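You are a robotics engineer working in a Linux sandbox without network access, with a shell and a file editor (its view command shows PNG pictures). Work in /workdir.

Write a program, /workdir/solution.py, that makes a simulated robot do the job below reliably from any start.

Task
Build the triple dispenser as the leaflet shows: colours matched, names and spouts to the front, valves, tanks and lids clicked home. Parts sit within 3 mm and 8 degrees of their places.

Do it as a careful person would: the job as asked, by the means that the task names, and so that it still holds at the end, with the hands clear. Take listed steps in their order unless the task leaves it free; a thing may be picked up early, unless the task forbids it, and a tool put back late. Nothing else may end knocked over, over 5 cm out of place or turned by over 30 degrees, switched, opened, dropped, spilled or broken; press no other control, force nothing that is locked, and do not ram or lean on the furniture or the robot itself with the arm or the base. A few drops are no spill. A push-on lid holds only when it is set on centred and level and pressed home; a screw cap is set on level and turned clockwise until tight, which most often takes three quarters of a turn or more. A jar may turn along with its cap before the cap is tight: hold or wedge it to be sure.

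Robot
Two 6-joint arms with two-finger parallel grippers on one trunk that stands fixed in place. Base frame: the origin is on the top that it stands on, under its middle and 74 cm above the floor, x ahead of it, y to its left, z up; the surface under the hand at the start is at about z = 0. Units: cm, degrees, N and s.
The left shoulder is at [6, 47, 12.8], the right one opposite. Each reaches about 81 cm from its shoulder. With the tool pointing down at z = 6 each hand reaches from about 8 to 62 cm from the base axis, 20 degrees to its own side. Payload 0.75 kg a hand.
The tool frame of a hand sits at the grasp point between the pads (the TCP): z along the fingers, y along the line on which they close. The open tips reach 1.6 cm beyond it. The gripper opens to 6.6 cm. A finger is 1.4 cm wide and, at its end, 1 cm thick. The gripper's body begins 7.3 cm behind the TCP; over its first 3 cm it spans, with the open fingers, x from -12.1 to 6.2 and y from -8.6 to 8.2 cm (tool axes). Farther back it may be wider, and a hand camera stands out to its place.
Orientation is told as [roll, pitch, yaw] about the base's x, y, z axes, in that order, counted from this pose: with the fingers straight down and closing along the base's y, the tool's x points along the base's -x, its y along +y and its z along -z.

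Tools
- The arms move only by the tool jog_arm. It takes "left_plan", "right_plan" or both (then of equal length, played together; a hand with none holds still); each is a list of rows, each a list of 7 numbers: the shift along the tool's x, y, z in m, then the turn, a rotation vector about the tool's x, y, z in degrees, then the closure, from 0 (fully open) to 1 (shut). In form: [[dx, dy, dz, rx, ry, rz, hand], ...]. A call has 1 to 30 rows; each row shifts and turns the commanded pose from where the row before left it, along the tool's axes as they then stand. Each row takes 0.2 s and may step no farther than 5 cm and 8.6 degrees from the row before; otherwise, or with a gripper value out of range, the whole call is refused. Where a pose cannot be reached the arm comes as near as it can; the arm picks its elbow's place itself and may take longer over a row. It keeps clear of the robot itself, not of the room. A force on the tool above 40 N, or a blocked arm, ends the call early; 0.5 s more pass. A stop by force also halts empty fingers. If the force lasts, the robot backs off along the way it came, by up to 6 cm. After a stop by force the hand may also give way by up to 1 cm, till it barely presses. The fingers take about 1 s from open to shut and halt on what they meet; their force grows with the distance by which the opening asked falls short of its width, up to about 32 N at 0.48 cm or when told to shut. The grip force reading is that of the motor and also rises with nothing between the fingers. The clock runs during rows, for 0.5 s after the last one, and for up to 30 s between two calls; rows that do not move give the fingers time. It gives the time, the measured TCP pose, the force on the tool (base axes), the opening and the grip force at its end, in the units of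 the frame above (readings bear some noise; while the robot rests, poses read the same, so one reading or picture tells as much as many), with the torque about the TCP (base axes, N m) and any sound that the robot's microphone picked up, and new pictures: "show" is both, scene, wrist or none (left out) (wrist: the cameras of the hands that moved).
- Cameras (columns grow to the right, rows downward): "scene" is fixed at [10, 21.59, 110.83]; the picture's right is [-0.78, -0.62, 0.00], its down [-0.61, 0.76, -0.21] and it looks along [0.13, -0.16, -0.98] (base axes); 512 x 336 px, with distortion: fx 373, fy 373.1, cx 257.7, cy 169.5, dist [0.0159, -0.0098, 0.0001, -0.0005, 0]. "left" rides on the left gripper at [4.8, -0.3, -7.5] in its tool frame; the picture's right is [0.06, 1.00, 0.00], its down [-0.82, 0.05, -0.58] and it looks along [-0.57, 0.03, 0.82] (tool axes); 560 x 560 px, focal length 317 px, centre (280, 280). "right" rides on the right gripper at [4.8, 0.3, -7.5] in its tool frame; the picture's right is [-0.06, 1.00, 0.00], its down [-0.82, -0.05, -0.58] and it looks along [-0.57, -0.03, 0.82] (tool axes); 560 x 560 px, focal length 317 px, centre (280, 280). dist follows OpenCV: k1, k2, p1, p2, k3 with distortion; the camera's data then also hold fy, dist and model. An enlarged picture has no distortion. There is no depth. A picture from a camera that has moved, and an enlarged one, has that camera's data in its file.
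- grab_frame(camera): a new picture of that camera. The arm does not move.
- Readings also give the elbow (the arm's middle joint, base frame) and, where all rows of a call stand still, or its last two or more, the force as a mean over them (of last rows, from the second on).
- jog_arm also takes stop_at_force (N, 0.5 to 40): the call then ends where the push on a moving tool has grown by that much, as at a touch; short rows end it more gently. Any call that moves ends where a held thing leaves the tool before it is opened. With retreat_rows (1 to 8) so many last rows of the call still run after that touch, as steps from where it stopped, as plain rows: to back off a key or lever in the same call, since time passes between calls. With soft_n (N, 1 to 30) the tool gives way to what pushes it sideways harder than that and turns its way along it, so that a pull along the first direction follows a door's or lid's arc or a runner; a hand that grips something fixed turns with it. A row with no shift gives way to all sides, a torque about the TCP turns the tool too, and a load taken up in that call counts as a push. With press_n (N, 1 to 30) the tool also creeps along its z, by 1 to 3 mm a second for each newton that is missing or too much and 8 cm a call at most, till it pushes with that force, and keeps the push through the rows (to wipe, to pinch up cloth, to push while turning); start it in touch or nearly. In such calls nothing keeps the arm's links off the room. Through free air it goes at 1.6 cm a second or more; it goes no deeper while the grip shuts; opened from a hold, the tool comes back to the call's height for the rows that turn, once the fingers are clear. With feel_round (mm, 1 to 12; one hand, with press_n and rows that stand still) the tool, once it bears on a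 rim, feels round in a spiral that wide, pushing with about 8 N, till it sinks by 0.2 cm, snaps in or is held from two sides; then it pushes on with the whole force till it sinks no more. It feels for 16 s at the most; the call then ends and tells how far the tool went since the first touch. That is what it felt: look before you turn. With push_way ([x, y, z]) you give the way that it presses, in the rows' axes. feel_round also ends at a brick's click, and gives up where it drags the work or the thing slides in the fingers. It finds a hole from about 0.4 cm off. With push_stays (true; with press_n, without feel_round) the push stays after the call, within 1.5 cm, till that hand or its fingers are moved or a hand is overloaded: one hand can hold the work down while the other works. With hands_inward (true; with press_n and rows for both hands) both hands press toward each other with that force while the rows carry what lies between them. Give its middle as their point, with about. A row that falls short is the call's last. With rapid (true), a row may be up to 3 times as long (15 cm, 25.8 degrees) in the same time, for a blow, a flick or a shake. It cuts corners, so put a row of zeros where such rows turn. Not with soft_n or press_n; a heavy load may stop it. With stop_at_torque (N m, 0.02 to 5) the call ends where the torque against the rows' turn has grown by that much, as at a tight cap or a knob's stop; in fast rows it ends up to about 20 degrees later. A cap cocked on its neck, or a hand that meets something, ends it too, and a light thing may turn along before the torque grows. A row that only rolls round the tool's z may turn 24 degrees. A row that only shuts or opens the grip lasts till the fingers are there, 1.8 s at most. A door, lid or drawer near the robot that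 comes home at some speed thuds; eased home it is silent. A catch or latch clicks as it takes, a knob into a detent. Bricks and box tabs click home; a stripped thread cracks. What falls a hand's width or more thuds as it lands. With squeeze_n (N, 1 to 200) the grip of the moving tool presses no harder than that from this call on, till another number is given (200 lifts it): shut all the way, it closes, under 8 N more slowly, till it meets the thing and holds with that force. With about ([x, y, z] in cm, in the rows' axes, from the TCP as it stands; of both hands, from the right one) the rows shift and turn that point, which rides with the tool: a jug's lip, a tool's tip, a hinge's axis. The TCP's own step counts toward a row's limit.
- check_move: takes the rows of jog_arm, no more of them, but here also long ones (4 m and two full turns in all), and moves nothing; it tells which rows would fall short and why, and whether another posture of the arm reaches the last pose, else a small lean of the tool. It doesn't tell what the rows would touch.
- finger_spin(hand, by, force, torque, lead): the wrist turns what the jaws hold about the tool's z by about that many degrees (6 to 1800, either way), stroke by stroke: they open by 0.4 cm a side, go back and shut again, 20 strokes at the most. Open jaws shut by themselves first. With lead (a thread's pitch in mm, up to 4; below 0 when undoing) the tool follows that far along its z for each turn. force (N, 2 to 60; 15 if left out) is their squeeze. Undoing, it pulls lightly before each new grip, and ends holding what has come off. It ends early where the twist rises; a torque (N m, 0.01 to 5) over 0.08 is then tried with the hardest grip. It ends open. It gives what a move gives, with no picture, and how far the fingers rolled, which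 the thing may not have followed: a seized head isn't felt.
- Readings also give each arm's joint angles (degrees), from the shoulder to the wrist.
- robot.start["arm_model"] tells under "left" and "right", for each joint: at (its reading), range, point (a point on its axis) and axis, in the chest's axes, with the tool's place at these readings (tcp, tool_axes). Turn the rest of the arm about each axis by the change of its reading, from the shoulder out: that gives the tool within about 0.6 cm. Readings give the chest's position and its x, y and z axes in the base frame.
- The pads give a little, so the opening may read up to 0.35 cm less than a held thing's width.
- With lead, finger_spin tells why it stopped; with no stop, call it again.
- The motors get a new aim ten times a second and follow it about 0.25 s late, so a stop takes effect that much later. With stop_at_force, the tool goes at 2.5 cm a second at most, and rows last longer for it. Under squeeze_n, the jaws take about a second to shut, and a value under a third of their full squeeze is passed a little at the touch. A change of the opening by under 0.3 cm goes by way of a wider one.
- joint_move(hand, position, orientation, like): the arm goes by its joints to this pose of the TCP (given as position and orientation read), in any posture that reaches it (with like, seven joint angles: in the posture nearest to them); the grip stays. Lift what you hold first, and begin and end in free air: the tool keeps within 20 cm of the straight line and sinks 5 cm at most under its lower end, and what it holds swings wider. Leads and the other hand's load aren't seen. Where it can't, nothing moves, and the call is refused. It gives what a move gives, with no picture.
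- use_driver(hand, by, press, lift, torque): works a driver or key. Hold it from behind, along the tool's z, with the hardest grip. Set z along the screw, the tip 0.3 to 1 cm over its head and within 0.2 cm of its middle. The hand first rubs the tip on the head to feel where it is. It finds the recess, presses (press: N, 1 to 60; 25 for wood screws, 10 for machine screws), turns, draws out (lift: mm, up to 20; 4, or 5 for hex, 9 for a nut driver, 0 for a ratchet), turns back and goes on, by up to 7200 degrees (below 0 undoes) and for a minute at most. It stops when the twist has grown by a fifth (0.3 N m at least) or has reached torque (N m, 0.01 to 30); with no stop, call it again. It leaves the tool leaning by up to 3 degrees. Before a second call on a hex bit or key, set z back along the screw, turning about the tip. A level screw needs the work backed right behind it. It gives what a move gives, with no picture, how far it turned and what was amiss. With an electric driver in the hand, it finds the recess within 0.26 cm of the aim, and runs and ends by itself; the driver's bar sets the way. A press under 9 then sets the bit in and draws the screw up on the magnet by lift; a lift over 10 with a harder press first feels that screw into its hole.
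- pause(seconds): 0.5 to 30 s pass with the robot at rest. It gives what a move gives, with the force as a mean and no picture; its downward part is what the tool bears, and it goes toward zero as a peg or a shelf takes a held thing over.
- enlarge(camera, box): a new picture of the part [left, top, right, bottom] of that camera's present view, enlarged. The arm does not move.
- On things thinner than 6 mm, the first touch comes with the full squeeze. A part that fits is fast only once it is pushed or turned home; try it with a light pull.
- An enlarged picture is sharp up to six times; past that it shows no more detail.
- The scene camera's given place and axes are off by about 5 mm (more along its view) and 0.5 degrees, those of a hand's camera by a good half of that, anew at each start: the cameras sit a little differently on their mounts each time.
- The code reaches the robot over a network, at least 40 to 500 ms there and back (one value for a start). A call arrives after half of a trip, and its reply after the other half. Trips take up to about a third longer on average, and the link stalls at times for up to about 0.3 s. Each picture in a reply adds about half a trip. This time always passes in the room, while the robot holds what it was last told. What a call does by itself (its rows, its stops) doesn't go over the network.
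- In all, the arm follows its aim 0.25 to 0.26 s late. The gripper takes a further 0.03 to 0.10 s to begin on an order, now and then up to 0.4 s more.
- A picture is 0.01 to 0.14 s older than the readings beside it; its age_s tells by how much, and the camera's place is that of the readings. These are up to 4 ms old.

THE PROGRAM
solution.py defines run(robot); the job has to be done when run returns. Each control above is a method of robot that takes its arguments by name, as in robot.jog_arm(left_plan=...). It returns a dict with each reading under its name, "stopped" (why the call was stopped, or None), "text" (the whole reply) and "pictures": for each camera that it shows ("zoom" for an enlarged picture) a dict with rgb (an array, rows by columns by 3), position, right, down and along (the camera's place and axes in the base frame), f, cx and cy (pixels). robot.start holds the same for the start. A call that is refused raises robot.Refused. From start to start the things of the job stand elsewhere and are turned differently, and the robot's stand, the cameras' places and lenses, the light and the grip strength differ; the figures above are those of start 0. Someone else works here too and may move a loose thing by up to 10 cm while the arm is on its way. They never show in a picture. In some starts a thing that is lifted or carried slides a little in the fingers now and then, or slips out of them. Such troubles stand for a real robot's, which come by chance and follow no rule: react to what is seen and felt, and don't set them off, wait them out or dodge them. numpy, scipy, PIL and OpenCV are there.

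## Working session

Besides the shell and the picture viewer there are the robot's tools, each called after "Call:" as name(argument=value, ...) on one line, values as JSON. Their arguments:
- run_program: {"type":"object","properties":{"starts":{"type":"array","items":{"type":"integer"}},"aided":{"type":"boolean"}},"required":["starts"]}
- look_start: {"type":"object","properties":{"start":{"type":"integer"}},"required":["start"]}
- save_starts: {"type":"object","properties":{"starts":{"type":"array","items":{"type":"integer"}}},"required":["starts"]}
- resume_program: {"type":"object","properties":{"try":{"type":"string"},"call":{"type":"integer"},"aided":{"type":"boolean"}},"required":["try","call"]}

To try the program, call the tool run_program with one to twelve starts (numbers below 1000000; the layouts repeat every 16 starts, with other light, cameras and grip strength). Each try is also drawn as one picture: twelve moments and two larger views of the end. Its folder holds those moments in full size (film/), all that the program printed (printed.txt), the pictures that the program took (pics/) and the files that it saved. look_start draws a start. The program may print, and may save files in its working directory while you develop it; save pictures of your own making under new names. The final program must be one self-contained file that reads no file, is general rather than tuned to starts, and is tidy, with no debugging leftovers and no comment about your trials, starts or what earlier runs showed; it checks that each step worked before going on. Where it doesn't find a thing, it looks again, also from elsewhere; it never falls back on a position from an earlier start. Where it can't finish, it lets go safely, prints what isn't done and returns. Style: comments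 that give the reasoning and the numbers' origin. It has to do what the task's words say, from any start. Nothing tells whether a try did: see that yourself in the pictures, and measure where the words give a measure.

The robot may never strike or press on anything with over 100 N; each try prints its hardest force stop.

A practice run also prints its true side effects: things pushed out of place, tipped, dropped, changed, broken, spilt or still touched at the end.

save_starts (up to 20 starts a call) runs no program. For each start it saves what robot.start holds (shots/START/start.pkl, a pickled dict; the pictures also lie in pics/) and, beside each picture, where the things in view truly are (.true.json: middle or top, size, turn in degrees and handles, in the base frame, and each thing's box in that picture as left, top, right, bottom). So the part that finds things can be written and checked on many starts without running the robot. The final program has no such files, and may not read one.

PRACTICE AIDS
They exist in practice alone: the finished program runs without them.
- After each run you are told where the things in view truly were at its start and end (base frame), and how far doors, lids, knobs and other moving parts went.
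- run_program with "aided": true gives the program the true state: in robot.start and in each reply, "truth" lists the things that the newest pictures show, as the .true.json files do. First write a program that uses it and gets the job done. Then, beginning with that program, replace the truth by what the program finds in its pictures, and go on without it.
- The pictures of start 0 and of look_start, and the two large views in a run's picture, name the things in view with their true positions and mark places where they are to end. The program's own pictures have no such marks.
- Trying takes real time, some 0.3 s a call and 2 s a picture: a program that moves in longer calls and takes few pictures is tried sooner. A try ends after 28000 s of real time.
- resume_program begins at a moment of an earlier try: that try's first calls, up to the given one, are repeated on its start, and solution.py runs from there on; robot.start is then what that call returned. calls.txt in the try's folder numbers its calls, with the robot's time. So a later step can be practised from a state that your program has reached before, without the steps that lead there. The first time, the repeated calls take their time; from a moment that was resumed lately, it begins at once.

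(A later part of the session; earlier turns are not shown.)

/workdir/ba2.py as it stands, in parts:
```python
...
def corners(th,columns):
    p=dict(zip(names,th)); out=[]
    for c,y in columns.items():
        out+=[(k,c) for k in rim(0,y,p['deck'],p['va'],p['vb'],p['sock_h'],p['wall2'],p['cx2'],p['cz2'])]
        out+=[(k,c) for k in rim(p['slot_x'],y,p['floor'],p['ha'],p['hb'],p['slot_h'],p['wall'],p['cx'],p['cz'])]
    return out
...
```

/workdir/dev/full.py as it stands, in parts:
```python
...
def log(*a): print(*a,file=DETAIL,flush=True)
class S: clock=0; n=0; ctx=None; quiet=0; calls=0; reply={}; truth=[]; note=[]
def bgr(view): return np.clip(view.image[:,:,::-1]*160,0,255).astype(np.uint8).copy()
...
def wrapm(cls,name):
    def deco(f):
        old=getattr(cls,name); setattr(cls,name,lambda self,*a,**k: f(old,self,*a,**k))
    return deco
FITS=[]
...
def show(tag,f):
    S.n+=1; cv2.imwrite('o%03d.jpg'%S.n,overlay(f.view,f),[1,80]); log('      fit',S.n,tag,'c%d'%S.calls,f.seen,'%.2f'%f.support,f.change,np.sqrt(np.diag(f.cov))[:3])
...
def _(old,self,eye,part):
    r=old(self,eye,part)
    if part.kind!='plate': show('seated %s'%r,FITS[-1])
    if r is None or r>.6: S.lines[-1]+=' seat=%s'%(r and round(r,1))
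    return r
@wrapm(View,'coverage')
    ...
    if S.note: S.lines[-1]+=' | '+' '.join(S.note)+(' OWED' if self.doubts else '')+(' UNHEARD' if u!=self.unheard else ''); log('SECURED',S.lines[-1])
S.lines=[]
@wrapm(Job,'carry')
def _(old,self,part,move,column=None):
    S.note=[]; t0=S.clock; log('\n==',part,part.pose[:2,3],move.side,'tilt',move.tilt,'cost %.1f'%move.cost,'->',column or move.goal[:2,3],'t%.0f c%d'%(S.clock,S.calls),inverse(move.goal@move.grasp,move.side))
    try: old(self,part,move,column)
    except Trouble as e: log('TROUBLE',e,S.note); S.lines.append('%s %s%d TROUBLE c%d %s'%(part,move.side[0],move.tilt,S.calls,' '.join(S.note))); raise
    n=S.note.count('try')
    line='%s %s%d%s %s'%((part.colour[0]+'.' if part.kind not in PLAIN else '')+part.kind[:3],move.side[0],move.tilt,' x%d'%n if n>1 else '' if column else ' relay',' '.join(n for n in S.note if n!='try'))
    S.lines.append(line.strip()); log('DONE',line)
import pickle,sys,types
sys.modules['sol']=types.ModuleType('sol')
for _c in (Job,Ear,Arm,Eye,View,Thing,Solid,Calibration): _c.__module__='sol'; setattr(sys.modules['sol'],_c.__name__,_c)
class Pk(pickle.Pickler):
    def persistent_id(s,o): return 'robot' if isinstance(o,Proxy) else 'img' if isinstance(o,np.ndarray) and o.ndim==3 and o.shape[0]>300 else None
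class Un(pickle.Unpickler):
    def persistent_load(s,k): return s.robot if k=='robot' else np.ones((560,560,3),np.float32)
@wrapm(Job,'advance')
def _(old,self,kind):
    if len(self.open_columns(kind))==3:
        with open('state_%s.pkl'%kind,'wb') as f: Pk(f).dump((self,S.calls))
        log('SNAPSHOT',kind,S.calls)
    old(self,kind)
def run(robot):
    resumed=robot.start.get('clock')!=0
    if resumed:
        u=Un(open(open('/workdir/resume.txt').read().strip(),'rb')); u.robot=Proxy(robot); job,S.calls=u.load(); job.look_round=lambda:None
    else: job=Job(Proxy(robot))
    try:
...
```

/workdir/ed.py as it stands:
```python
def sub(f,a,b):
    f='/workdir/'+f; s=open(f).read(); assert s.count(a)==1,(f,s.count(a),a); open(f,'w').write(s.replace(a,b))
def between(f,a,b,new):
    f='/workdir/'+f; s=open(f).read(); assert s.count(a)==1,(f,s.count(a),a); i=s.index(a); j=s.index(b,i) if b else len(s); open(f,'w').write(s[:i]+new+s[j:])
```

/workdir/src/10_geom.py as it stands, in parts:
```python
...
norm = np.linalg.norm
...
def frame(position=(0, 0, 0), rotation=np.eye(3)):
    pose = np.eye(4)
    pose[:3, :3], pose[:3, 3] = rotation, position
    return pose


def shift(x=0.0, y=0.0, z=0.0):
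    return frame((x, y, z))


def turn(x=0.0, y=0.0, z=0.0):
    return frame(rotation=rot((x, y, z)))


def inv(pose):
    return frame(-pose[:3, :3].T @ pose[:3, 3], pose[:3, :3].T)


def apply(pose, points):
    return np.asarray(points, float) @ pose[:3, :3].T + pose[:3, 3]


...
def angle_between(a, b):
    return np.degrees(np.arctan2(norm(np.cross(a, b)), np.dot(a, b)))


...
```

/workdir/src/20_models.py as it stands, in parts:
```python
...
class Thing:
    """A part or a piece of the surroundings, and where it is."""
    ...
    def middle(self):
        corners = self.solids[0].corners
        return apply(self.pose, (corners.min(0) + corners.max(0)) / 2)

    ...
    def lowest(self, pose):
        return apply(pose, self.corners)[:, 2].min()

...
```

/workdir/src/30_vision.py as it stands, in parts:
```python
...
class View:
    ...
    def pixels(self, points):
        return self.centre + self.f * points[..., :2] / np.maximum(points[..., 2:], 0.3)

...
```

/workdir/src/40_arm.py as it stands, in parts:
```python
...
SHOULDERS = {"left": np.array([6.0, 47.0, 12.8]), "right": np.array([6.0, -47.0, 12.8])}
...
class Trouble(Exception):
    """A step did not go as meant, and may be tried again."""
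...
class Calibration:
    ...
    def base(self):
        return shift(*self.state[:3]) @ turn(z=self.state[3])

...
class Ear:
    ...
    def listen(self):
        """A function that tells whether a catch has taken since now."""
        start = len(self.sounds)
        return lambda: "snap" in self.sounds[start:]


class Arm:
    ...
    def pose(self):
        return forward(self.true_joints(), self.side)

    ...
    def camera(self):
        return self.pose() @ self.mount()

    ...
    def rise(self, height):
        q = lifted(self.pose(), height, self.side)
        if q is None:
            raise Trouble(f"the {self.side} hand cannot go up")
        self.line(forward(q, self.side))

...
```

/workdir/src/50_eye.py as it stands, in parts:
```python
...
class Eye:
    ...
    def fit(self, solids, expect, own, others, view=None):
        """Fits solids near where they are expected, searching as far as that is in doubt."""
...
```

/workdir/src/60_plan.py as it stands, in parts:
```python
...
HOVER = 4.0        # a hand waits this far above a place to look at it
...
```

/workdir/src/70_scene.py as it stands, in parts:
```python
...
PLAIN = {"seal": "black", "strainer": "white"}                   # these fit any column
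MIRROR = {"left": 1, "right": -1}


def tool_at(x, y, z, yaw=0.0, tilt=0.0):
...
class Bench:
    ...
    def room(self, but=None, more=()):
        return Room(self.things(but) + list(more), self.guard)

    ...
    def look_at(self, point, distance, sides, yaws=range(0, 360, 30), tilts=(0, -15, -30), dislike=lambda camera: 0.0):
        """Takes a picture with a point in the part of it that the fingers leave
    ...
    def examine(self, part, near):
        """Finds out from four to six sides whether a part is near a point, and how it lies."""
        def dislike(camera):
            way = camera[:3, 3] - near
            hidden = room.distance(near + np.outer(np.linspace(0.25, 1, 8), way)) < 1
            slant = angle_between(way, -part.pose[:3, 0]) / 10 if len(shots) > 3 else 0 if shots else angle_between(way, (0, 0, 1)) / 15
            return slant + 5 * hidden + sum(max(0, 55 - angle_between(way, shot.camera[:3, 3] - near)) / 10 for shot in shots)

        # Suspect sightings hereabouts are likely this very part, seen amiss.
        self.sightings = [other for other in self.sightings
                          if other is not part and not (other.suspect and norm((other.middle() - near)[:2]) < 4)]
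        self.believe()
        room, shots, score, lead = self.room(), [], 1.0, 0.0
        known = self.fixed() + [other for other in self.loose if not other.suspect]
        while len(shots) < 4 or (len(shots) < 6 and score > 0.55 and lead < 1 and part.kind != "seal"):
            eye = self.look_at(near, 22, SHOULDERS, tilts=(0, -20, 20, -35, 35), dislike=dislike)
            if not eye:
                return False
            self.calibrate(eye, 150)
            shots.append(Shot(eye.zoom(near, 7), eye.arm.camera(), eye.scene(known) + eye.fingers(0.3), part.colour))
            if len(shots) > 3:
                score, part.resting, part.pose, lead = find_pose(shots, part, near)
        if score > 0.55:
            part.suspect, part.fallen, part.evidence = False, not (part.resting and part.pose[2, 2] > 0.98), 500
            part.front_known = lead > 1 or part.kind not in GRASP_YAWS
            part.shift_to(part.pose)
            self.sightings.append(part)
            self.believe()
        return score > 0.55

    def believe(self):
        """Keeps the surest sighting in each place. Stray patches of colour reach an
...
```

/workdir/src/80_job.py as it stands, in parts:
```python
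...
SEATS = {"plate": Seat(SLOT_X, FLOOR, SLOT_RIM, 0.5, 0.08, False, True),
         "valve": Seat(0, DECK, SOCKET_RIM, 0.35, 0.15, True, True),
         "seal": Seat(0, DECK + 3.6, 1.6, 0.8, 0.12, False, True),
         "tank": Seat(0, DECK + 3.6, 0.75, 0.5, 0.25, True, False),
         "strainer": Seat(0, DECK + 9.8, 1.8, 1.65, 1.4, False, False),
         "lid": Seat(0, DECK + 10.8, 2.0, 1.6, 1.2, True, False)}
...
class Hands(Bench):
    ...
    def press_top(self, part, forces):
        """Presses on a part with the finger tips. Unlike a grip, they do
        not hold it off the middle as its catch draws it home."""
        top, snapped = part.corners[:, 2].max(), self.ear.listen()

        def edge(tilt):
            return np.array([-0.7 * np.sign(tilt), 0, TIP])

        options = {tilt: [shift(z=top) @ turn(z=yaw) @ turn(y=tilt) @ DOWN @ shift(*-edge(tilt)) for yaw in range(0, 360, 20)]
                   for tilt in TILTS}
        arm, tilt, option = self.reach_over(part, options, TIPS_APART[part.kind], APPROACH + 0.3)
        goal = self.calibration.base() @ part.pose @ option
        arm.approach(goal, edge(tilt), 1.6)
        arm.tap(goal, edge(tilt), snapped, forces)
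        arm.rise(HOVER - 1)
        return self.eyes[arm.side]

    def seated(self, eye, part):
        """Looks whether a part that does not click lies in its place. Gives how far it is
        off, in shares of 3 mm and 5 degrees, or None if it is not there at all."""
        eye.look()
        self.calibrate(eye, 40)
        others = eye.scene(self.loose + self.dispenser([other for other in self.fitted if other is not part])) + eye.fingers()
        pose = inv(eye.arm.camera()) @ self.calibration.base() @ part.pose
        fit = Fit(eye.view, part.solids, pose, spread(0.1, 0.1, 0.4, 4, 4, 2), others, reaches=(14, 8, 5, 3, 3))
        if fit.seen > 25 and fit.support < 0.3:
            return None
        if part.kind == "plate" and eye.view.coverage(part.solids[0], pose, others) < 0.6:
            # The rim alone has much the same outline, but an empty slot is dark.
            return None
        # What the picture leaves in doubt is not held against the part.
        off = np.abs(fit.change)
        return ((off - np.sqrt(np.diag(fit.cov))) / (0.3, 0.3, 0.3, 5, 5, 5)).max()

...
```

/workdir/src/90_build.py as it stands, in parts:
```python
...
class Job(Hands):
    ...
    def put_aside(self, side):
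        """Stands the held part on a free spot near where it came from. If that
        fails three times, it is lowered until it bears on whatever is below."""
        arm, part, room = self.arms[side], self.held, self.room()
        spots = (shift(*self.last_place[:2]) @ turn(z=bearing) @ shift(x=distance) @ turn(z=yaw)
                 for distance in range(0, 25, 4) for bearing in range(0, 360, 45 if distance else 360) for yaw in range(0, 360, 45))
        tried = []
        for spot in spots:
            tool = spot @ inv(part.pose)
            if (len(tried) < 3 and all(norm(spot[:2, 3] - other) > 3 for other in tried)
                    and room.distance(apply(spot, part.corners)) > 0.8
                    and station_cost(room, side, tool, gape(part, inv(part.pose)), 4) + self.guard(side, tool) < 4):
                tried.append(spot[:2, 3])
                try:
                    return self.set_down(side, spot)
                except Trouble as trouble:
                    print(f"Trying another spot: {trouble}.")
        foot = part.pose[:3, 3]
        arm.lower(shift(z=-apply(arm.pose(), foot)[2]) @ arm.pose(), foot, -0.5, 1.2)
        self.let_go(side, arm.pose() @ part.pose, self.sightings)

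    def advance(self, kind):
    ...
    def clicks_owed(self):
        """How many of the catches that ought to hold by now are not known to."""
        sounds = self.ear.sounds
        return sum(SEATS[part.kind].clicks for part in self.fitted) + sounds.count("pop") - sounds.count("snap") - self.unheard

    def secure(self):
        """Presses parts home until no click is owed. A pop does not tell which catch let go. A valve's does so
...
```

```bash
cd /workdir && cat src/30_vision.py; cat dev/e44.py; cat ed.py
```

```text
# ---------------------------------------------------------------------------
# Vision. A thing's pose is found by moving its model until the model's
# outline lies on the edges of the right colour in the picture.
# ---------------------------------------------------------------------------

def table_colour(pixels):
    """The commonest tint among the lighter pixels: that of the bare table."""
    light = pixels.sum(1)
    pixels = pixels[light >= 0.75 * np.percentile(light, 75)] + 1.0
    tint = np.log(pixels[:, [0, 2]] / pixels[:, [1]])
    middle = np.median(tint, 0)
    for radius in (0.15, 0.08, 0.05, 0.05):
        distance = norm(tint - middle, axis=1)
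        near = distance <= max(radius, distance.min())
        middle = np.median(tint[near], 0)
    return np.median(pixels[near], 0)


def likeness(pixels, colour):
    """How much pixels (divided by the table's colour) look like this colour:
    about 0 for the table and 1 for a solid part. Black and white are told by
    ratios of brightness, so that a shadow does not weaken their edges."""
    red, green, blue = np.moveaxis(pixels, -1, 0)
    mean = (red + green + blue) / 3
    if colour == "black":
        return -np.log(mean + 0.06) / 1.2
    if colour.startswith("shade"):
        return np.log(mean + 0.06) / 0.35
    if colour == "white":
        return np.log(np.minimum(np.minimum(red, green), blue) + 0.15) / 0.45
    warm = (red - blue) * 0.707 / (mean + 0.08)
    leafy = (2 * green - red - blue) * 0.408 / (mean + 0.08)
    if colour == "pale":
        # Unlike the beige table, it is neutral; the dark base and the blue parts are much bluer still.
        return np.clip(-warm / 0.07, -0.05, 1) * np.clip(3 + 10 * warm, 0, 1) * np.clip(5 * mean - 2.5, 0, 1) * (leafy < 0.12)
    if colour == "orange":
        return np.clip(warm / 0.6, -0.05, 1.3)
    if colour == "green":
        return np.clip(leafy / 0.42, -0.05, 1.3)
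    return np.clip((-warm - 0.1 - np.maximum(leafy, 0)) / 0.62, -0.05, 1.3)


class View:
    """One picture. Its methods take points and poses in the camera's axes."""

    def __init__(self, picture, white):
        self.image = (picture["rgb"] / white).astype(np.float32)
        self.size = np.array(self.image.shape[1::-1])
        self.f = picture["f"]
        self.centre = np.array([picture["cx"], picture["cy"]]) - 0.5

    def shrunk(self, factor):
        picture = {"rgb": cv2.resize(self.image, None, fx=1 / factor, fy=1 / factor, interpolation=cv2.INTER_AREA),
                   "f": self.f / factor, "cx": (self.centre[0] + 0.5) / factor, "cy": (self.centre[1] + 0.5) / factor}
        return View(picture, 1)

    def pixels(self, points):
        return self.centre + self.f * points[..., :2] / np.maximum(points[..., 2:], 0.3)

    def rays(self, pixels):
        return np.concatenate([(pixels - self.centre) / self.f, np.ones(pixels.shape[:-1] + (1,))], -1)

    def inside(self, pixels, border=4):
        return ((pixels > border) & (pixels < self.size - 1 - border)).all(-1)

    def sample(self, pixels):
        flat = pixels.reshape(len(pixels), -1, 2).astype(np.float32)
        values = cv2.remap(self.image, flat[..., 0], flat[..., 1], cv2.INTER_LINEAR,
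                           borderMode=cv2.BORDER_REPLICATE)
        return values.reshape(pixels.shape[:-1] + (3,))

    def cast(self, scene, pixels):
        """Which of the scene's (solid, pose) each pixel shows (-1: none), and at what depth."""
        rays, depth, which = self.rays(pixels), np.full(len(pixels), np.inf), np.full(len(pixels), -1)
        for index, (solid, pose) in enumerate(scene):
            corners = apply(pose, solid.corners)
            if corners[:, 2].max() < 0.3:
                continue
            hull = self.pixels(corners)
            near = np.flatnonzero(((pixels > hull.min(0)) & (pixels < hull.max(0))).all(1))
            if len(near):
                normals = solid.planes[:, :3] @ pose[:3, :3].T
                slope = rays[near] @ normals.T + 1e-12
                reach = (normals @ pose[:3, 3] - solid.planes[:, 3]) / slope
                enter = np.where(slope < 0, reach, 0).max(1)
                leave = np.where(slope > 0, reach, np.inf).min(1)
                hit = (enter < leave) & (enter < depth[near])
                depth[near[hit]], which[near[hit]] = enter[hit], index
        return which, depth

    def mask(self, scene, grow=0):
        mask = np.zeros(self.image.shape[:2], np.uint8)
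        for solid, pose in scene:
            corners = apply(pose, solid.corners)
            if corners[:, 2].min() > 0.3:
                hull = cv2.convexHull(np.round(self.pixels(corners) * 8).astype(np.int32))
                cv2.fillConvexPoly(mask, hull, 1, shift=3)
        return (cv2.dilate(mask, np.ones((2 * grow + 1,) * 2, np.uint8)) if grow else mask) > 0

    def coverage(self, solid, pose, others):
        """The share of a solid's visible face that shows its colour; 1 if too little is visible to tell."""
        pixels = np.argwhere(self.mask([(solid, pose)]))[::5, ::-1].astype(float)
        pixels = pixels[self.cast([(solid, pose)] + others, pixels)[0] == 0]
        return (likeness(self.sample(pixels[:, None]), solid.colour) > 0.3).mean() if len(pixels) > 60 else 1.0

    def align(self, solids, pose, others, reach):
        """Slides a model up to `reach` pixels to where its colours stand out
        most from what surrounds it. Gives the new pose and that contrast."""
        drawn = self.mask([(solid, pose) for solid in solids if solid.colour])
        if not drawn.any():
            return pose, 0.0
        x, y, width, height = cv2.boundingRect(drawn.astype(np.uint8))
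        room = reach + 6
        window = np.s_[max(y - room, 0):y + height + room, max(x - room, 0):x + width + room]
        free, total = ~self.mask(others)[window], 0.0
        for colour in {solid.colour for solid in solids} - {None}:
            shape = self.mask([(solid, pose) for solid in solids if solid.colour == colour and not solid.hole])
            shape = (shape & ~self.mask([(solid, pose) for solid in solids if solid.hole]))[window].astype(np.float32)
            pattern = shape - cv2.GaussianBlur(shape, (0, 0), 3)
            like = likeness(self.image[window], colour).clip(0, 1.3)
            detail = cv2.copyMakeBorder((like - cv2.GaussianBlur(like, (0, 0), 8)) * free, *[reach] * 4, cv2.BORDER_CONSTANT)
            total = total + cv2.matchTemplate(detail, pattern, cv2.TM_CCORR) / (np.abs(pattern).sum() + 30)
        _, contrast, _, place = cv2.minMaxLoc(total)
        middle = np.array([x + width / 2, y + height / 2])
        return frame(rotation=swing(self.rays(middle), self.rays(middle + place - reach))) @ pose, contrast

    def outline(self, solid, pose, step):
        """Points every `step` pixels round a solid's outline: in its own axes,
        in the picture, and the outward directions there."""
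        corners = apply(pose, solid.corners)
        if corners[:, 2].min() < 1:
            return np.zeros((0, 3)), np.zeros((0, 2)), np.zeros((0, 2))
        flat = self.pixels(corners)
        a = cv2.convexHull(flat.astype(np.float32), returnPoints=False)[:, 0]
        b = np.roll(a, -1)
        sides = flat[b] - flat[a]
        lengths = norm(sides, axis=1) + 1e-9
        ends = np.r_[0, np.cumsum(lengths)]
        along = np.arange(step / 2, ends[-1], step)
        k = np.searchsorted(ends, along) - 1
        a, b, share = a[k], b[k], ((along - ends[k]) / lengths[k])[:, None]
        pixels = flat[a] + share * sides[k]
        normals = sides[k, ::-1] * (1, -1) / lengths[k, None]
        normals *= np.sign(((pixels - flat.mean(0)) * normals).sum(1))[:, None]
        share = share * corners[a, 2:] / (share * corners[a, 2:] + (1 - share) * corners[b, 2:])
        return solid.corners[a] * (1 - share) + solid.corners[b] * share, pixels, normals

    def edges(self, pixels, normals, colour, reach):
        """Looks up to `reach` pixels along each normal for the step out of this
        colour. Gives the edge's offset and its strength."""
        steps = np.arange(-reach - 4, reach + 4.1, 0.5)
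        sideways = np.array([-1.5, 0, 1.5])[:, None] * (normals[:, ::-1] * (1, -1))[:, None, None]
        line = self.sample(pixels[:, None, None] + steps[:, None, None] * normals[:, None, None] + sideways).mean(2)
        # A face seen at a glancing angle mirrors the room and keeps only a quarter
        # of its colour. Levelling off the scale makes its outer edge the strongest.
        like = likeness(line, colour)
        total = np.cumsum(0.55 * np.tanh(like / 0.3) if colour in COLOURS else like, 1)
        k, rows = np.arange(8, len(steps) - 8), np.arange(len(pixels))
        strength = (total[:, k - 1] - total[:, k - 6] - total[:, k + 5] + total[:, k]) / 5
        strength = np.abs(strength) if colour.startswith("shade") else strength
        best = np.argmax(np.minimum(strength, 0.4 + 0.3 * strength) * (1 - 0.5 * (steps[k] / reach) ** 2), 1)
        # The share of each pixel that has the inner colour places the edge to a fraction of a pixel.
        around = line[rows[:, None], k[best, None] + np.arange(-7, 8)]
        inner, outer = around[:, 1:4].mean(1), around[:, -4:-1].mean(1)
        contrast = inner - outer
        share = np.einsum("nkc,nc->nk", around[:, 3:-3] - outer[:, None], contrast)
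        share = np.clip(share / ((contrast ** 2).sum(1, keepdims=True) + 1e-9), 0, 1)
        return steps[k[best]] + (share.sum(1) - 4.5) / 2, strength[rows, best]


class Fit:
    """A model fitted to a view.

    `pose` and `cov` say where the solids are expected in the camera's axes and
    how surely (as a twist in the solids' own axes); `others` are the (solid,
    pose) that may hide them. Afterwards `pose` and `cov` include what the
    picture shows, `seen` counts the outline points that ought to be visible
    and `support` is the share of them that lie on an edge."""

    # Neighbouring edge points share their errors, so each counts as worse than it is.
    EDGE_SIGMA = 1.3
    WEAKEST_EDGE = 0.14

    def __init__(self, view, solids, pose, cov, others=(), reaches=(14, 8, 4, 3), step=5):
        self.view, self.solids, self.others, self.step = view, solids, list(others), step
        prior, change = np.linalg.inv(cov), np.zeros(6)
        self.pose, self.information = pose, np.zeros((6, 6))
        # An enlarged picture also enlarges what the model has wrong.
        scale = float(np.clip(view.f / 450, 1, 2))
        sigma = self.EDGE_SIGMA * scale
        for reach in np.round(np.multiply(reaches, scale)):
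            points, targets, normals = self.measure(reach)
            for width in (reach, 0.6 * reach, 0.35 * reach, 0.35 * reach):
                error, slopes = self.errors(points, targets, normals)
                weights = 1 / (1 + (error / width) ** 2) ** 2 / max(sigma, 0.35 * reach) ** 2
                self.information = slopes.T @ (slopes * weights[:, None])
                change -= np.linalg.solve(self.information + prior, slopes.T @ (weights * error) + prior @ change)
                self.pose = pose @ twist(change)
        self.on_edge = np.abs(self.errors(points, targets, normals)[0]) < sigma
        self.targets = targets
        self.cov = np.linalg.inv(self.information + prior)
        self.change = change
        self.surprise = float(np.sqrt(change @ prior @ change))
        self.hits = int(self.on_edge.sum())
        self.support = self.hits / max(self.seen, 1)

    def measure(self, reach):
        view = self.view
        drawn = [(k, s) for k, s in enumerate(self.solids) if s.colour]
        outlines = [view.outline(solid, self.pose, self.step) for _, solid in drawn]
        owner = np.concatenate([np.full(len(o[0]), k) for (k, _), o in zip(drawn, outlines)]).astype(int)
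        points, pixels, normals = (np.concatenate(column) for column in zip(*outlines))
        scene = [(solid, self.pose) for solid in self.solids] + self.others
        colours = np.array([solid.colour or "" for solid, _ in scene] + [""])
        colour, hole = colours[owner], np.array([s.hole for s in self.solids])[owner]
        # A point counts if nothing lies before it, and its own colour does not go on beyond it.
        own = len(self.solids)
        within = view.cast(scene, pixels - 0.7 * normals)[0]
        beyond, behind = view.cast(scene, pixels + 3 * normals)
        depth = apply(self.pose, points)[:, 2]
        open_beyond = (colours[beyond] != colour) & ((beyond < own) | (behind > depth - 0.6))
        visible = (within < own) & (colours[within] == colour) & (hole | open_beyond) & view.inside(pixels)
        normals = np.where(hole[:, None], -normals, normals)
        found, offsets = np.zeros(len(points), bool), np.zeros(len(points))
        for name in set(colour[visible]):
            k = np.flatnonzero(visible & (colour == name))
            offsets[k], strength = view.edges(pixels[k], normals[k], name, reach)
            found[k] = strength > self.WEAKEST_EDGE
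        # An edge that borders on something nearer is that thing's edge. One where
        # another thing of the same colour ends tells nothing either way.
        targets = pixels + offsets[:, None] * normals
        inner = view.cast(self.others, (targets - 1.5 * normals)[found])[0]
        outer, distance = view.cast(self.others, (targets + 2 * normals)[found])
        shared = (colours[own:][inner] == colour[found]) & (colours[own:][outer] != colour[found])
        self.seen = int(visible.sum() - shared.sum())
        found[found] = (distance > depth[found] - 0.6) & ~shared
        return points[found], targets[found], normals[found]

    def errors(self, points, targets, normals):
        """The points' distances from their edges, and how these change with a twist."""
        seen = apply(self.pose, points)
        depth = np.maximum(seen[:, 2:], 0.3)
        slope = np.c_[normals, -(normals * seen[:, :2]).sum(1, keepdims=True) / depth] * self.view.f / depth
        slope = slope @ self.pose[:3, :3]
        error = ((self.view.pixels(seen) - targets) * normals).sum(1)
        return error, np.c_[slope, np.radians(np.cross(points, slope))]

import random
def run(robot):
    job=Job(Proxy(robot)); job.look_round(); rnd=random.Random(int(job.calibration.state[1]*1000))
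    parts=sorted(job.loose,key=lambda p:STEPS.index(p.kind)); out=[]
    NAMES={'plate':'name plate','valve':'dosing valve','seal':'rubber seal'}
    for part in parts:
        if part not in job.loose: continue
        try:
            job.find_front(part)
            m=best_move(job.room(but=part),part,part.pose,part.pose)
            if not m.side: continue
            job.pick(part,m); arm=job.arms[m.side]; start=arm.pose()[:3,3]
            # carry it toward the dispenser, and let go on the way
            goal=None
            for mv in (best_move(job.room(),part,part.pose if 0 else arm.pose()@part.pose,job.goal_for(part),[m.side]),):
                if mv.side: goal=shift(z=4.2)@mv.goal@inv(part.pose) if part.kind in GRASP_YAWS else shift(z=4.2)@mv.goal@mv.grasp
            if goal is None or inverse(goal,m.side) is None: goal=shift(*(np.array([24,15*MIRROR[m.side],9])-start))@arm.pose()
            pts=np.r_[hand_points(round(arm.opening,1)),apply(part.pose,part.corners[::3])]
            path=find_path(job.room(),m.side,arm.pose(),goal,pts)
            if path is None: job.last_place=start; job.put_aside(m.side); continue
            before=arm.command.copy(); rows=arm.rows([q-job.calibration.offsets(m.side)+arm.sag for q in path])
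            k=rnd.randrange(1,max(2,min(len(rows)-5,24))); n=min(len(rows),k+4)
            for r in rows[k:]: r[6]=max(0,1-(arm.opening+1.2)/6.6)
            arm.closure=rows[-1][6]; job.held=None; z=None
            arm.send(rows[:n]+arm.still(4)); arm.command=arm.q+arm.sag; here=arm.pose()[:3,3]
            arm.grip(6.6)
            try: job.travel(m.side,forward(lifted(arm.pose(),10,m.side),m.side))
            except Trouble: pass
            job.eyes[m.side].look(); job.notice(job.eyes[m.side]); t1=S.truth
            job.look_at(here*(1,1,0),30,[m.side]); job.notice(job.eyes[m.side])
            c=[t for t in S.truth+t1 if part.kind in t['name'] and t['tilt']>3]
            new=[t for t in c if all(norm(np.subtract(t['centre'],o))>1 for o in out)]
            out+=[t['centre'] for t in new]
            print(part.kind,'row %d/%d'%(k,len(rows)),np.round(here).astype(int),[(t['centre'],t['tilt']) for t in new[:1]] or '')
        except Trouble as e:
            print(part.kind,e); job.last_place=np.array([25.,20,0]); job.recover(m.side)
def sub(f,a,b):
    f='/workdir/'+f; s=open(f).read(); assert s.count(a)==1,(f,s.count(a),a); open(f,'w').write(s.replace(a,b))
def between(f,a,b,new):
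    f='/workdir/'+f; s=open(f).read(); assert s.count(a)==1,(f,s.count(a),a); i=s.index(a); j=s.index(b,i) if b else len(s); open(f,'w').write(s[:i]+new+s[j:])
```

```bash
cd /workdir && sed -n '/def advance/,/def clicks_owed/p' src_v4/90_build.py; sed -n '/def seated/,/def press_below/p' src_v4/80_job.py; grep -h "seated" runs/04[13]_*/detail.txt | head -70
```

```text
    def advance(self, kind):
        """Makes one move towards having all three parts of a kind in place."""
        self.search(kind)
        part, column, move, relay_cost = self.choose(kind)
        if relay_cost < move.cost:
            room = self.room(but=part)
            relay = best_relay(room, room, part, self.calibration.base() @ self.seat(kind, column))
            if relay.cost < move.cost:
                return self.carry(part, relay)
        if not move.side:
            return self.make_room(part)
        snapped = self.ear.listen()
        self.carry(part, move, column)
        if SEATS[kind].clicks and not snapped():
            self.doubts[part] = 0
            self.secure(column)
        if not (SEATS[kind].clicks and snapped()):
            self.settle(part)
        self.secure(column)

    def goal_for(self, part):
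        """Roughly where a part is to go; one that fits any column stands for the middle one."""
        column = min(self.columns, key=lambda column: abs(self.columns[column])) if part.kind in PLAIN else part.colour
        return self.calibration.base() @ self.seat(part.kind, column)

    def make_room(self, part):
        """Stands a neighbour elsewhere that keeps the hand from a part."""
        def distance(other):
            return norm((other.middle() - part.middle())[:2]) - other.corners[:, 2].max() / 2

        keep_free = Thing("space", None, part.pose, [Solid(lathe((6, 0), (6, 0.6), n=12))])
        for other in sorted((other for other in self.loose if other is not part and other.relays < 3), key=distance):
            if distance(other) < 10:
                move = best_relay(self.room(but=other), self.room(but=other, more=[keep_free]), other, self.goal_for(other))
                if move.side:
                    return self.carry(other, move)
        # Perhaps it was seen amiss; it will be looked for afresh.
        self.last_place = part.middle()
        self.forget(part)
        raise Trouble(f"no hand can bring the {part} to its place")

    def settle(self, part):
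        """Checks a part that has not clicked, if need be from a second place, and taps it if it has not dropped home."""
        eye = self.eyes[min(SHOULDERS, key=lambda side: side in self.parked)]
        place = apply(self.calibration.base(), part.pose[:3, 3])
        off = self.seated(eye, part)
        if off is None or off > 1:
            first = eye.arm.camera()[:3, 3]
            eye = self.look_at(place, 20, [eye.arm.side], dislike=lambda camera: 3 * (norm(camera[:3, 3] - first) < 10)) or eye
            off = self.seated(eye, part)
        if off is not None and off > 1:
            off = self.seated(self.press_top(part, (4,)), part)
        if off is None:
            self.fitted.remove(part)
            self.doubts.pop(part, None)
            self.last_place = place
            raise Trouble(f"the {part} has not stayed in its place")
        if off > 1:
            self.askew.append(part)

    def clicks_owed(self):
    def seated(self, eye, part):
        """Looks whether a part that does not click lies in its place. Gives how far it is
        off, in shares of the 3 mm and 8 degrees allowed, or None if it is not there at all."""
        eye.look()
        self.calibrate(eye, 40)
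        others = eye.scene(self.loose + self.dispenser([other for other in self.fitted if other is not part])) + eye.fingers()
        pose = inv(eye.arm.camera()) @ self.calibration.base() @ part.pose
        if part.kind == "plate":
            # Its outline merges with its rim's, but the slot leaves it no play, and an empty slot is dark.
            return 0.0 if eye.view.coverage(part.solids[0], pose, others) > 0.6 else None
        fit = Fit(eye.view, part.solids, pose, spread(0.1, 0.1, 0.4, 4, 4, 2), others, reaches=(14, 8, 5, 3, 3))
        if fit.seen > 25 and fit.support < 0.3:
            return None
        # What the picture leaves in doubt is not held against the part.
        off = np.abs(fit.change)
        return ((off - np.sqrt(np.diag(fit.cov))) / (0.3, 0.3, 0.3, 8, 8, 8)).max()

    def press_below(self, part):
      fit 77 seated 0.008155958683577446 c315 42 0.95 [ 0.03 -0.01 -0.07  0.49  0.39  0.02] [0.02 0.03 0.08]
      fit 86 seated 0.11156389330777408 c344 43 1.00 [ 0.06 -0.01 -0.09 -0.03  0.36 -0.01] [0.03 0.02 0.08]
      fit 95 seated 0.13664019449039455 c371 45 0.89 [ 0.07 -0.00  0.01  0.35  0.40 -0.04] [0.03 0.05 0.07]
      fit 130 seated 0.02975094367690556 c517 125 0.90 [-0.03 -0.05  0.00  0.08  1.17 -0.08] [0.05 0.05 0.05]
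      fit 139 seated 0.022554538040595692 c544 135 0.93 [ 0.03 -0.04  0.01  0.78  0.35  0.03] [0.04 0.04 0.04]
      fit 148 seated 0.2424574911502787 c575 138 0.95 [-0.03 -0.08  0.10  0.48 -0.03  0.04] [0.03 0.04 0.03]
      fit 65 seated 0.03700151110177713 c266 41 1.00 [ 0.03  0.04 -0.03 -0.01  0.14  0.04] [0.03 0.02 0.08]
      fit 74 seated 0.028560479311705324 c294 41 0.90 [ 0.04  0.02 -0.04 -0.16  0.62 -0.06] [0.03 0.03 0.08]
      fit 83 seated -0.03416179453770092 c322 43 1.00 [ 0.02  0.02 -0.03  0.40  0.17  0.08] [0.03 0.04 0.07]
      fit 127 seated -0.024272715773730164 c518 123 0.92 [-0.02  0.03  0.00 -0.73  0.30  0.04] [0.05 0.05 0.05]
      fit 136 seated 0.05175388866939061 c545 132 0.95 [-0.05 -0.04  0.04  0.39  0.21 -0.03] [0.04 0.04 0.04]
      fit 145 seated 0.22103143752044085 c575 145 0.94 [-0.05 -0.04  0.10  0.22 -0.05 -0.08] [0.03 0.04 0.03]
      fit 69 seated 0.05126519657527884 c274 42 1.00 [ 0.04  0.03 -0.03 -0.08  0.23  0.04] [0.03 0.03 0.08]
      fit 78 seated -0.007721873681302688 c302 42 0.95 [ 0.00 -0.03 -0.04  0.04  0.45 -0.03] [0.03 0.03 0.08]
      fit 87 seated -0.05442432673869275 c332 46 0.89 [-0.01 -0.03  0.01  0.02 -0.25 -0.02] [0.03 0.04 0.06]
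      fit 124 seated -0.01531013999336121 c489 123 0.95 [ 0.01 -0.04  0.04 -0.26  0.50 -0.07] [0.05 0.04 0.05]
      fit 133 seated 0.07903169138173796 c519 130 0.89 [-0.05  0.01  0.07  0.11  0.22  0.10] [0.04 0.05 0.05]
      fit 142 seated 0.19762482391055808 c543 137 0.95 [ 0.05  0.02  0.09 -0.06  0.02  0.20] [0.03 0.04 0.03]
      fit 66 seated 0.09302158535143934 c265 42 1.00 [ 0.04 -0.01 -0.11  0.11  0.25 -0.01] [0.03 0.02 0.08]
      fit 75 seated 0.0454167178901018 c292 43 0.95 [ 0.04 -0.00 -0.04  0.01  0.33  0.04] [0.02 0.02 0.08]
      fit 84 seated -0.015165199459738581 c324 39 1.00 [-0.04  0.03 -0.08 -0.58 -0.97 -0.04] [0.05 0.05 0.09]
      fit 119 seated 0.06315242158854363 c473 113 0.90 [ 0.06  0.01 -0.01 -0.36  1.44  0.04] [0.06 0.05 0.05]
      fit 128 seated 0.025595170958755187 c498 121 0.92 [-0.06  0.01  0.06 -1.55  0.33 -0.09] [0.06 0.07 0.05]
      fit 138 seated -0.024646697324926116 c523 134 0.87 [-0.00 -0.01  0.01  0.20  0.44  0.05] [0.04 0.05 0.04]
      fit 71 seated -0.0005522891239961858 c323 42 0.98 [ 0.02 -0.02 -0.00  0.26  0.16 -0.02] [0.02 0.03 0.08]
      fit 82 seated 0.0404812330909801 c355 42 1.00 [ 0.01 -0.04 -0.00  0.16  0.16  0.04] [0.03 0.02 0.08]
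      fit 91 seated -0.05437070260046177 c384 42 1.00 [-0.00  0.01 -0.02 -0.06 -0.21  0.00] [0.02 0.03 0.08]
      fit 127 seated 0.05624596351238145 c523 123 0.89 [-0.01 -0.07  0.05  0.01  0.93 -0.13] [0.05 0.05 0.05]
      fit 137 seated 0.12134253432080966 c549 135 0.97 [-0.06 -0.05  0.07 -0.06  0.01 -0.12] [0.04 0.03 0.04]
      fit 147 seated 0.07557370916419268 c575 133 0.89 [ 0.06  0.00  0.04  0.13  0.46 -0.15] [0.03 0.05 0.04]
      fit 65 seated 0.10001748480857227 c266 40 1.00 [ 0.06  0.02 -0.02 -0.09  0.50  0.02] [0.03 0.03 0.08]
      fit 74 seated 0.13415823279826605 c294 41 0.88 [ 0.07 -0.04 -0.00  0.40  0.81 -0.05] [0.03 0.03 0.08]
      fit 83 seated 0.037471023624983855 c322 41 1.00 [ 0.05 -0.04  0.02  0.82  0.58 -0.13] [0.03 0.04 0.07]
      fit 119 seated -0.02447709736079158 c466 119 0.92 [-0.00  0.00  0.01 -0.70  0.70 -0.11] [0.05 0.05 0.05]
      fit 129 seated 0.15849230722660407 c492 124 0.92 [-0.02 -0.05  0.09  0.04  0.15  0.03] [0.04 0.05 0.04]
      fit 138 seated 0.038913697115171425 c519 128 0.92 [-0.02  0.06  0.03 -0.12  0.33 -0.11] [0.04 0.05 0.05]
      fit 67 seated 0.11037656995748149 c263 42 1.00 [ 0.03 -0.06 -0.09  0.96  0.05 -0.10] [0.02 0.03 0.08]
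      fit 76 seated -0.01073483566552666 c292 42 0.93 [ 0.02 -0.02 -0.06  0.78  0.21 -0.01] [0.03 0.03 0.08]
      fit 85 seated 0.011245870369264143 c322 43 1.00 [ 0.01 -0.04 -0.05  0.67  0.24  0.13] [0.03 0.03 0.07]
      fit 118 seated 0.017986492253456235 c459 116 0.91 [-0.06  0.02  0.04  0.47  0.34 -0.01] [0.05 0.06 0.05]
      fit 127 seated 0.045186036229281384 c484 117 0.97 [ 0.06 -0.02  0.06  0.18  0.39  0.01] [0.04 0.05 0.05]
      fit 136 seated 0.16050520164909685 c508 122 0.94 [-0.08 -0.02  0.07  0.16 -0.11 -0.03] [0.03 0.05 0.03]
      fit 65 seated 0.020124886409215587 c293 40 1.00 [ 0.03 -0.01 -0.03  0.07  0.20 -0.05] [0.03 0.03 0.08]
      fit 76 seated 0.16783037186076144 c325 40 0.95 [ 0.08  0.01 -0.01  0.14  0.21 -0.15] [0.03 0.03 0.09]
      fit 85 seated 0.028594917409281315 c355 40 1.00 [ 0.02  0.03 -0.03 -0.03  0.25 -0.03] [0.03 0.03 0.08]
      fit 123 seated 0.12801338788431327 c497 126 0.91 [ 0.04 -0.01  0.08 -0.01  0.09 -0.11] [0.04 0.05 0.04]
      fit 132 seated 0.05280171042065479 c524 137 0.90 [-0.02 -0.01  0.06  0.34  0.28  0.07] [0.03 0.04 0.04]
      fit 141 seated 0.4004613373089618 c550 140 0.94 [ 0.03  0.05  0.15 -0.13  0.15 -0.03] [0.03 0.04 0.03]
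      fit 72 seated 0.08254835515523067 c319 44 1.00 [ 0.05  0.00 -0.06 -0.02  0.29  0.04] [0.02 0.02 0.07]
      fit 81 seated 0.14143330720228028 c350 47 1.00 [ 0.06 -0.01 -0.07  0.12  0.61  0.04] [0.02 0.02 0.06]
      fit 91 seated 0.043514402307105286 c381 46 1.00 [ 0.04 -0.04 -0.02  0.90  0.14  0.02] [0.02 0.03 0.06]
      fit 126 seated 0.0015425372166611578 c523 130 0.85 [-0.05 -0.01 -0.00 -0.07  0.80  0.26] [0.05 0.05 0.04]
      fit 135 seated 0.11216892313215106 c549 128 0.93 [-0.01 -0.05  0.08  0.15  1.01 -0.08] [0.04 0.05 0.04]
      fit 145 seated 3.394515701082845e-05 c577 128 0.88 [ 0.01  0.05  0.04  0.04  0.43 -0.18] [0.04 0.05 0.05]
      fit 63 seated -0.03944190991742083 c245 43 0.91 [ 0.01  0.01 -0.03 -0.17  0.35 -0.00] [0.02 0.03 0.08]
      fit 82 seated -0.05453984723345564 c353 42 1.00 [ 0.01  0.00 -0.05  0.02  0.07 -0.03] [0.03 0.03 0.07]
      fit 91 seated -0.04623193381197561 c384 44 1.00 [ 0.01  0.01 -0.02 -0.17  0.02 -0.04] [0.02 0.03 0.07]
      fit 126 seated 0.00856503679656157 c540 124 0.96 [ 0.05 -0.00  0.05 -0.37  0.74  0.02] [0.05 0.04 0.05]
      fit 135 seated 0.07919141492979352 c568 118 0.92 [ 0.00  0.08  0.04 -0.20  0.43  0.18] [0.04 0.05 0.05]
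      fit 145 seated 0.14860005634793239 c592 122 0.96 [ 0.03  0.03  0.08 -0.03  0.21 -0.10] [0.03 0.05 0.04]
      fit 68 seated 0.20570176157800363 c273 37 1.00 [ 0.08  0.01 -0.14 -0.32  0.21 -0.06] [0.03 0.03 0.08]
      fit 77 seated 0.0820673696293683 c302 43 0.91 [ 0.03  0.00 -0.11  0.24  0.27  0.05] [0.02 0.03 0.08]
      fit 86 seated 0.040594387304451106 c332 43 1.00 [ 0.03  0.00 -0.09 -0.13 -0.17 -0.04] [0.02 0.02 0.08]
      fit 120 seated 0.09498916904201529 c474 124 0.87 [-0.02  0.03  0.00 -0.66  1.71 -0.03] [0.05 0.05 0.05]
      fit 129 seated 0.016179676219315438 c502 125 0.94 [ 0.04  0.04  0.05  0.14  0.64 -0.15] [0.04 0.05 0.05]
      fit 138 seated 0.08344348990343911 c527 124 0.91 [ 0.04  0.04  0.07  0.05  0.19 -0.09] [0.03 0.05 0.04]
```

```bash
cd /workdir && cat > e.py <<'EOF'
from ed import *
f='src/90_build.py'
sub(f,'''        if not (SEATS[kind].clicks and snapped()):
            self.settle(part)
        if SEATS[kind].clicks and not snapped():
            self.doubts[part] = 0
        self.secure()
''','''        if not (SEATS[kind].clicks and snapped()):
            self.settle(part)
        self.secure()
''')
sub(f,'Thing("space", None, part.pose, [','Thing("space", None, shift(*part.middle()[:2]), [')
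between(f,'    def settle(self, part):','    def clicks_owed','''    def inspect(self, part, limit=1):
        """How far a fitted part is off its place; what seems over the limit is looked at from the front as
        well. So is every plate, since one that has come down on an end of its rim looks right from above."""
        eye = self.eyes[min(SHOULDERS, key=lambda side: side in self.parked)]
        place, first = apply(self.calibration.base(), part.middle()), eye.arm.camera()[:3, 3]

        def dislike(camera):
            return angle_between(camera[:3, 3] - place, (-0.6, 0, 0.8)) / 8 + 3 * (norm(camera[:3, 3] - first) < 6)

        off = np.inf if part.kind == "plate" else self.seated(eye, part)
        if off > limit:
            off = self.seated(self.look_at(place, 20, [eye.arm.side], tilts=LEANS, dislike=dislike) or eye, part)
        return off

    def settle(self, part):
        """Sees to a part that has not clicked. It is pressed if it has a catch or has not
        dropped home. If it is gone or stays askew, it is to be sought and fitted anew."""
        clicks, snapped = SEATS[part.kind].clicks, self.ear.listen()
        off = self.inspect(part, 3 if clicks else 1)
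        if clicks and off < 3:
            self.doubts[part] = 0
            self.secure()
            off = 0 if snapped() else self.inspect(part)
        elif 1 < off < 3 and part.kind != "plate":
            self.press_top(part, (4,))
            off = self.inspect(part)
        if off <= 1:
            return
        self.refits[part.kind, part.column] += 1
        if off < np.inf and self.refits[part.kind, part.column] > 2:
            return self.askew.append(part)
        self.fitted.remove(part)
        self.unheard += min(self.clicks_owed(), 0)
        part.pose, part.column, part.suspect = self.calibration.base() @ part.pose, None, True
        self.upset, self.last_place = True, part.middle()
        self.sightings.append(part)
        self.believe()
        raise Trouble(f"the {part} does not sit in its place")

''')
sub(f,'tilts=(0, -20, 20, -35, 35), dislike','tilts=LEANS, dislike')
f='src/70_scene.py'
sub(f,'tilts=(0, -20, 20, -35, 35), dislike','tilts=LEANS, dislike')
sub(f,'MIRROR = {"left": 1, "right": -1}\n','MIRROR = {"left": 1, "right": -1}\nLEANS = (0, -20, 20, -35, 35)                                    # a hand\'s tilts for looking at things from the side\n')
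f='src/80_job.py'
sub(f,'''off, in shares of 3 mm and 5 degrees, or None if it is not there at all."""''','''off, in shares of 3 mm and 5 degrees, or infinity if it is not there at all."""''')
sub(f,'''        if fit.seen > 25 and fit.support < 0.3:
            return None
''','''        if fit.seen > 25 and fit.support < 0.3:
            return np.inf
''')
sub(f,'''an empty slot is dark.
            return None
''','''an empty slot is dark.
            return np.inf
''')
sub(f,'''        arm.rise(HOVER - 1)
        return self.eyes[arm.side]
''','''        arm.rise(HOVER - 1)
''')
f='src/90_build.py'
sub(f,'''        arm, part, room = self.arms[side], self.held, self.room()
        spots = (shift(*self.last_place[:2]) @ turn(z=bearing) @ shift(x=distance) @ turn(z=yaw)
''','''        arm, part, room = self.arms[side], self.held, self.room()
        attitude = frame(rotation=(arm.pose() @ part.pose)[:3, :3]) if part.fallen else np.eye(4)
        spots = (shift(*self.last_place[:2], -part.lowest(attitude)) @ turn(z=bearing) @ shift(x=distance) @ turn(z=yaw) @ attitude
''')
sub(f,'''foot, -0.5, 1.2)
''','''foot, -0.5, 1.2)
        part.suspect = True
''')
f='dev/full.py'
sub(f,'''    if part.kind!='plate': show('seated %s'%r,FITS[-1])
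    if r is None or r>.6: S.lines[-1]+=' seat=%s'%(r and round(r,1))
''','''    show('seated %s %.2f'%(part.kind,r),FITS[-1])
    if r>.7 and not (SEATS[part.kind].clicks and r<2): S.lines[-1]+=' seat=%.1f'%r
''')
sub(f,'''S.lines=[]
''','''S.lines=[]
def near_truth(part,p):
    c=[t for t in S.truth if part.kind in t['name']]
    t=min(c,key=lambda t:norm(np.subtract(t['centre'],p)),default=None)
    return t and (t['centre'],t.get('tilt'))
SHOTS=[]
@wrapm(Shot,'__init__')
def _(old,self,*a): old(self,*a); SHOTS.append(self)
@wrapm(Bench,'examine')
def _(old,self,part,near):
    del SHOTS[:]; log(' = examine',part,near,'c%d'%S.calls); r=old(self,part,near)
    mid=apply(part.pose,(0,0,part.corners[:,2].max()/2)); tilt=angle_between(part.pose[:3,2],(0,0,1))
    log('   examined',r,len(SHOTS),'middle',mid,'tilt %.0f'%tilt,'resting',part.resting,'fallen',part.fallen,'front',part.front_known,'truth',near_truth(part,mid))
    S.lines.append('EXAM %s %s'%(part.kind[:3],'%.0f%s'%(tilt,'' if part.resting else '^') if r else 'no'))
    ims=[]
    for sh in SHOTS:
        im=bgr(sh.view)
        for s in part.solids:
            Q=apply(inv(sh.camera)@part.pose,s.corners)
            cv2.polylines(im,[(cv2.convexHull(sh.view.pixels(Q).astype(np.float32))*16).astype(np.int32)],True,(0,0,255),1,cv2.LINE_AA,4)
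        ims.append(cv2.resize(im,(380,380),interpolation=cv2.INTER_AREA))
    if ims: cv2.imwrite('x%04d.jpg'%S.calls,np.hstack(ims),[1,80])
    return r
_fp=find_pose
def find_pose(*a):
    r=_fp(*a); log('      find_pose score %.2f resting %s lead %.1f'%(r[0],r[1],r[3])); return r
''')
EOF
python3 e.py && python3 build.py dev/full.py; cat fv.py | head -60; cat dev/e45.py; python3 -c "import pyflakes" 
```

```text
import sys,glob,pickle
exec(open('/workdir/solution.py').read())
tiles=[]; n=-1; args=sys.argv[1:]
for f in sorted(glob.glob('runs/045_*/drops.pkl')):
    done=[]
    for r in pickle.load(open(f,'rb')):
        n+=1
        if n in (1,51,52,53): continue
        t=r['truth']; part=Thing(r['kind'],r['colour'],np.eye(4))
        if args and r['kind'] not in args and str(n) not in args:
            done.append(Thing(r['kind'],r['colour'],np.eye(4),[Solid(lathe((2.6,-1.5),(2.6,1.5),n=10)+t['centre'],'white' if r['kind']=='strainer' else r['colour'])] if r['kind']!='seal' else None)); continue
        known=[Thing(k,c,p,[Solid(*s) for s in ss]) for k,c,p,ss in r['known'] if k!='junk']+done
        shots=[]; col=part.colour; t0=time.time()
        for s in r['shots'][:3+('4' in args or 1)]:
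            v=View(dict(rgb=s['image'],f=s['f'],cx=s['centre'][0]+.5,cy=s['centre'][1]+.5),100.)
            others=[(so,inv(s['camera'])@th.pose) for th in known for so in th.solids]+[(so,s['fingers']) for so in finger_solids(6.6,.12)]
            shots.append(Shot(v,s['camera'],others,col))
        score,_,pose,lead=find_pose(shots,part,np.array(t['centre'])+np.random.RandomState(n).uniform(-1.5,1.5,3))
        part.pose=pose; done.append(part)
        c=apply(pose,(part.corners.min(0)+part.corners.max(0))/2); tilt=angle_between(pose[:3,2],(0,0,1))
        bad=norm(c-t['centre'])>1.3 or (abs(tilt-t['tilt'])>6 and r['kind']!='seal')
        if bad or args or score<.6 or (lead<1 and r['kind']!='seal') or abs(tilt-t['tilt'])%180>3: print(n,part,'score %.2f lead %.1f'%(score,lead),'tilt %.0f/%d'%(tilt,t['tilt']),c-t['centre'],'low %.2f'%apply(pose,part.corners)[:,2].min(),'%.1fs'%(time.time()-t0),'BAD'*bool(bad))
        print(end='%.2f '%score)
        if bad or args:
            row=[]
            for s in shots:
                im=bgr(s.view)
                for so in part.solids: cv2.polylines(im,[(cv2.convexHull(s.view.pixels(apply(inv(s.camera)@pose,so.corners)).astype(np.float32))).astype(np.int32)],True,(0,0,255),2)
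                row.append(cv2.resize(im,(150,150),interpolation=cv2.INTER_AREA))
            row+=[cv2.cvtColor(cv2.resize(((s.votes+1)*127).astype(np.uint8),(150,150)),cv2.COLOR_GRAY2BGR) for s in shots]
            while len(row)<8: row.append(row[0]*0)
            im=np.hstack(row); cv2.putText(im,str(n),(2,14),0,.5,(0,255,255),1); tiles.append(im)
if tiles: cv2.imwrite('v/m.png',np.vstack(tiles))

import random
def run(robot):
    job=Job(Proxy(robot)); job.look_round(); rnd=random.Random(int(job.calibration.state[1]*1000))
    parts=sorted(job.loose,key=lambda p:rnd.random()); old=[p.middle() for p in parts]; data=[]; onbase=0
    for part in parts:
        if part not in job.loose or (part.kind=='seal' and onbase>=4): continue
        try:
            m=best_move(job.room(but=part),part,part.pose,part.pose)
            if not m.side: continue
            job.pick(part,m); arm=job.arms[m.side]; eye=job.eyes[m.side]; room=job.room()
            base=part.kind=='seal' or (onbase<4 and rnd.random()<.25)
            for _ in range(300):
                place=apply(job.calibration.base(),(rnd.uniform(-9,1),rnd.uniform(-10,10),0)) if base else np.array([rnd.uniform(18,48),rnd.uniform(-30,50),0])
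                if not base and room.distance(np.array([place]),3)<2: continue
                tool=tool_at(*(place+(0,0,rnd.uniform(9,13)+3*base+4*(part.kind=='tank'))),rnd.uniform(-180,180),0)@turn(x=rnd.uniform(-30,30),y=rnd.uniform(-50,50))
                q=inverse(tool,m.side)
                if posture_cost(q)<1.5 and room.clearance(q,m.side,hand_points(6.6))[0]>2: break
            job.travel(m.side,tool); onbase+=base
            job.held=None; arm.grip(6.6); arm.rest()
            rec=dict(kind=part.kind,colour=part.colour,where=place,shots=[])
            def shot(eye,view): return dict(image=(view.image*100).clip(0,255).astype(np.uint8),f=view.f,centre=view.centre,camera=eye.arm.camera(),fingers=inv(eye.arm.mount()))
            eye=job.look_at(place,30,[m.side]) or job.look_at(place,30,SHOULDERS); rec['wide']=shot(eye,eye.view)
            c=[t for t in S.truth if part.kind in t['name'].split()[-1] and all(norm(np.subtract(t['centre'],o))>.7 for o in old)]
            if not c: print(part.kind,'not seen'); continue
            t=min(c,key=lambda t:norm(t['centre']-place)); rec['truth']=t; point=np.array(t['centre']); old.append(point)
            ways=[]
            def dislike(camera):
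                way=camera[:3,3]-point
                return sum(max(0,55-angle_between(way,o))/10 for o in ways)+(angle_between(way,(0,0,1))/15 if not ways else 0)+5*(job.room().distance(point+np.outer(np.linspace(.3,1,8),way))<1.5)
            for k in range(4):
                e=job.look_at(point,21,[eye.arm.side],tilts=(0,-20,20,-35,35),dislike=dislike)
                if e: ways.append(e.arm.camera()[:3,3]-point); rec['shots'].append(shot(e,e.zoom(point,7)))
            rec['known']=[(t.kind,t.colour,t.pose,[(s.corners,s.colour,s.hole) for s in t.solids]) for t in job.things()]
            data.append(rec); pickle.dump(data,open('drops.pkl','wb'))
            job.surroundings.append(Thing('junk',None,shift(*point),[Solid(lathe((2,-1),(2,1),n=8))]))
            print(part.kind[:3]+str(rec['truth']['tilt'])+'B'*base,end=' ')
        except Trouble as e:
            print(part.kind,e); job.last_place=np.array([25.,20,0]); job.recover(m.side)Traceback (most recent call last):
  File "<string>", line 1, in <module>
    import pyflakes
ModuleNotFoundError: No module named 'pyflakes'
```

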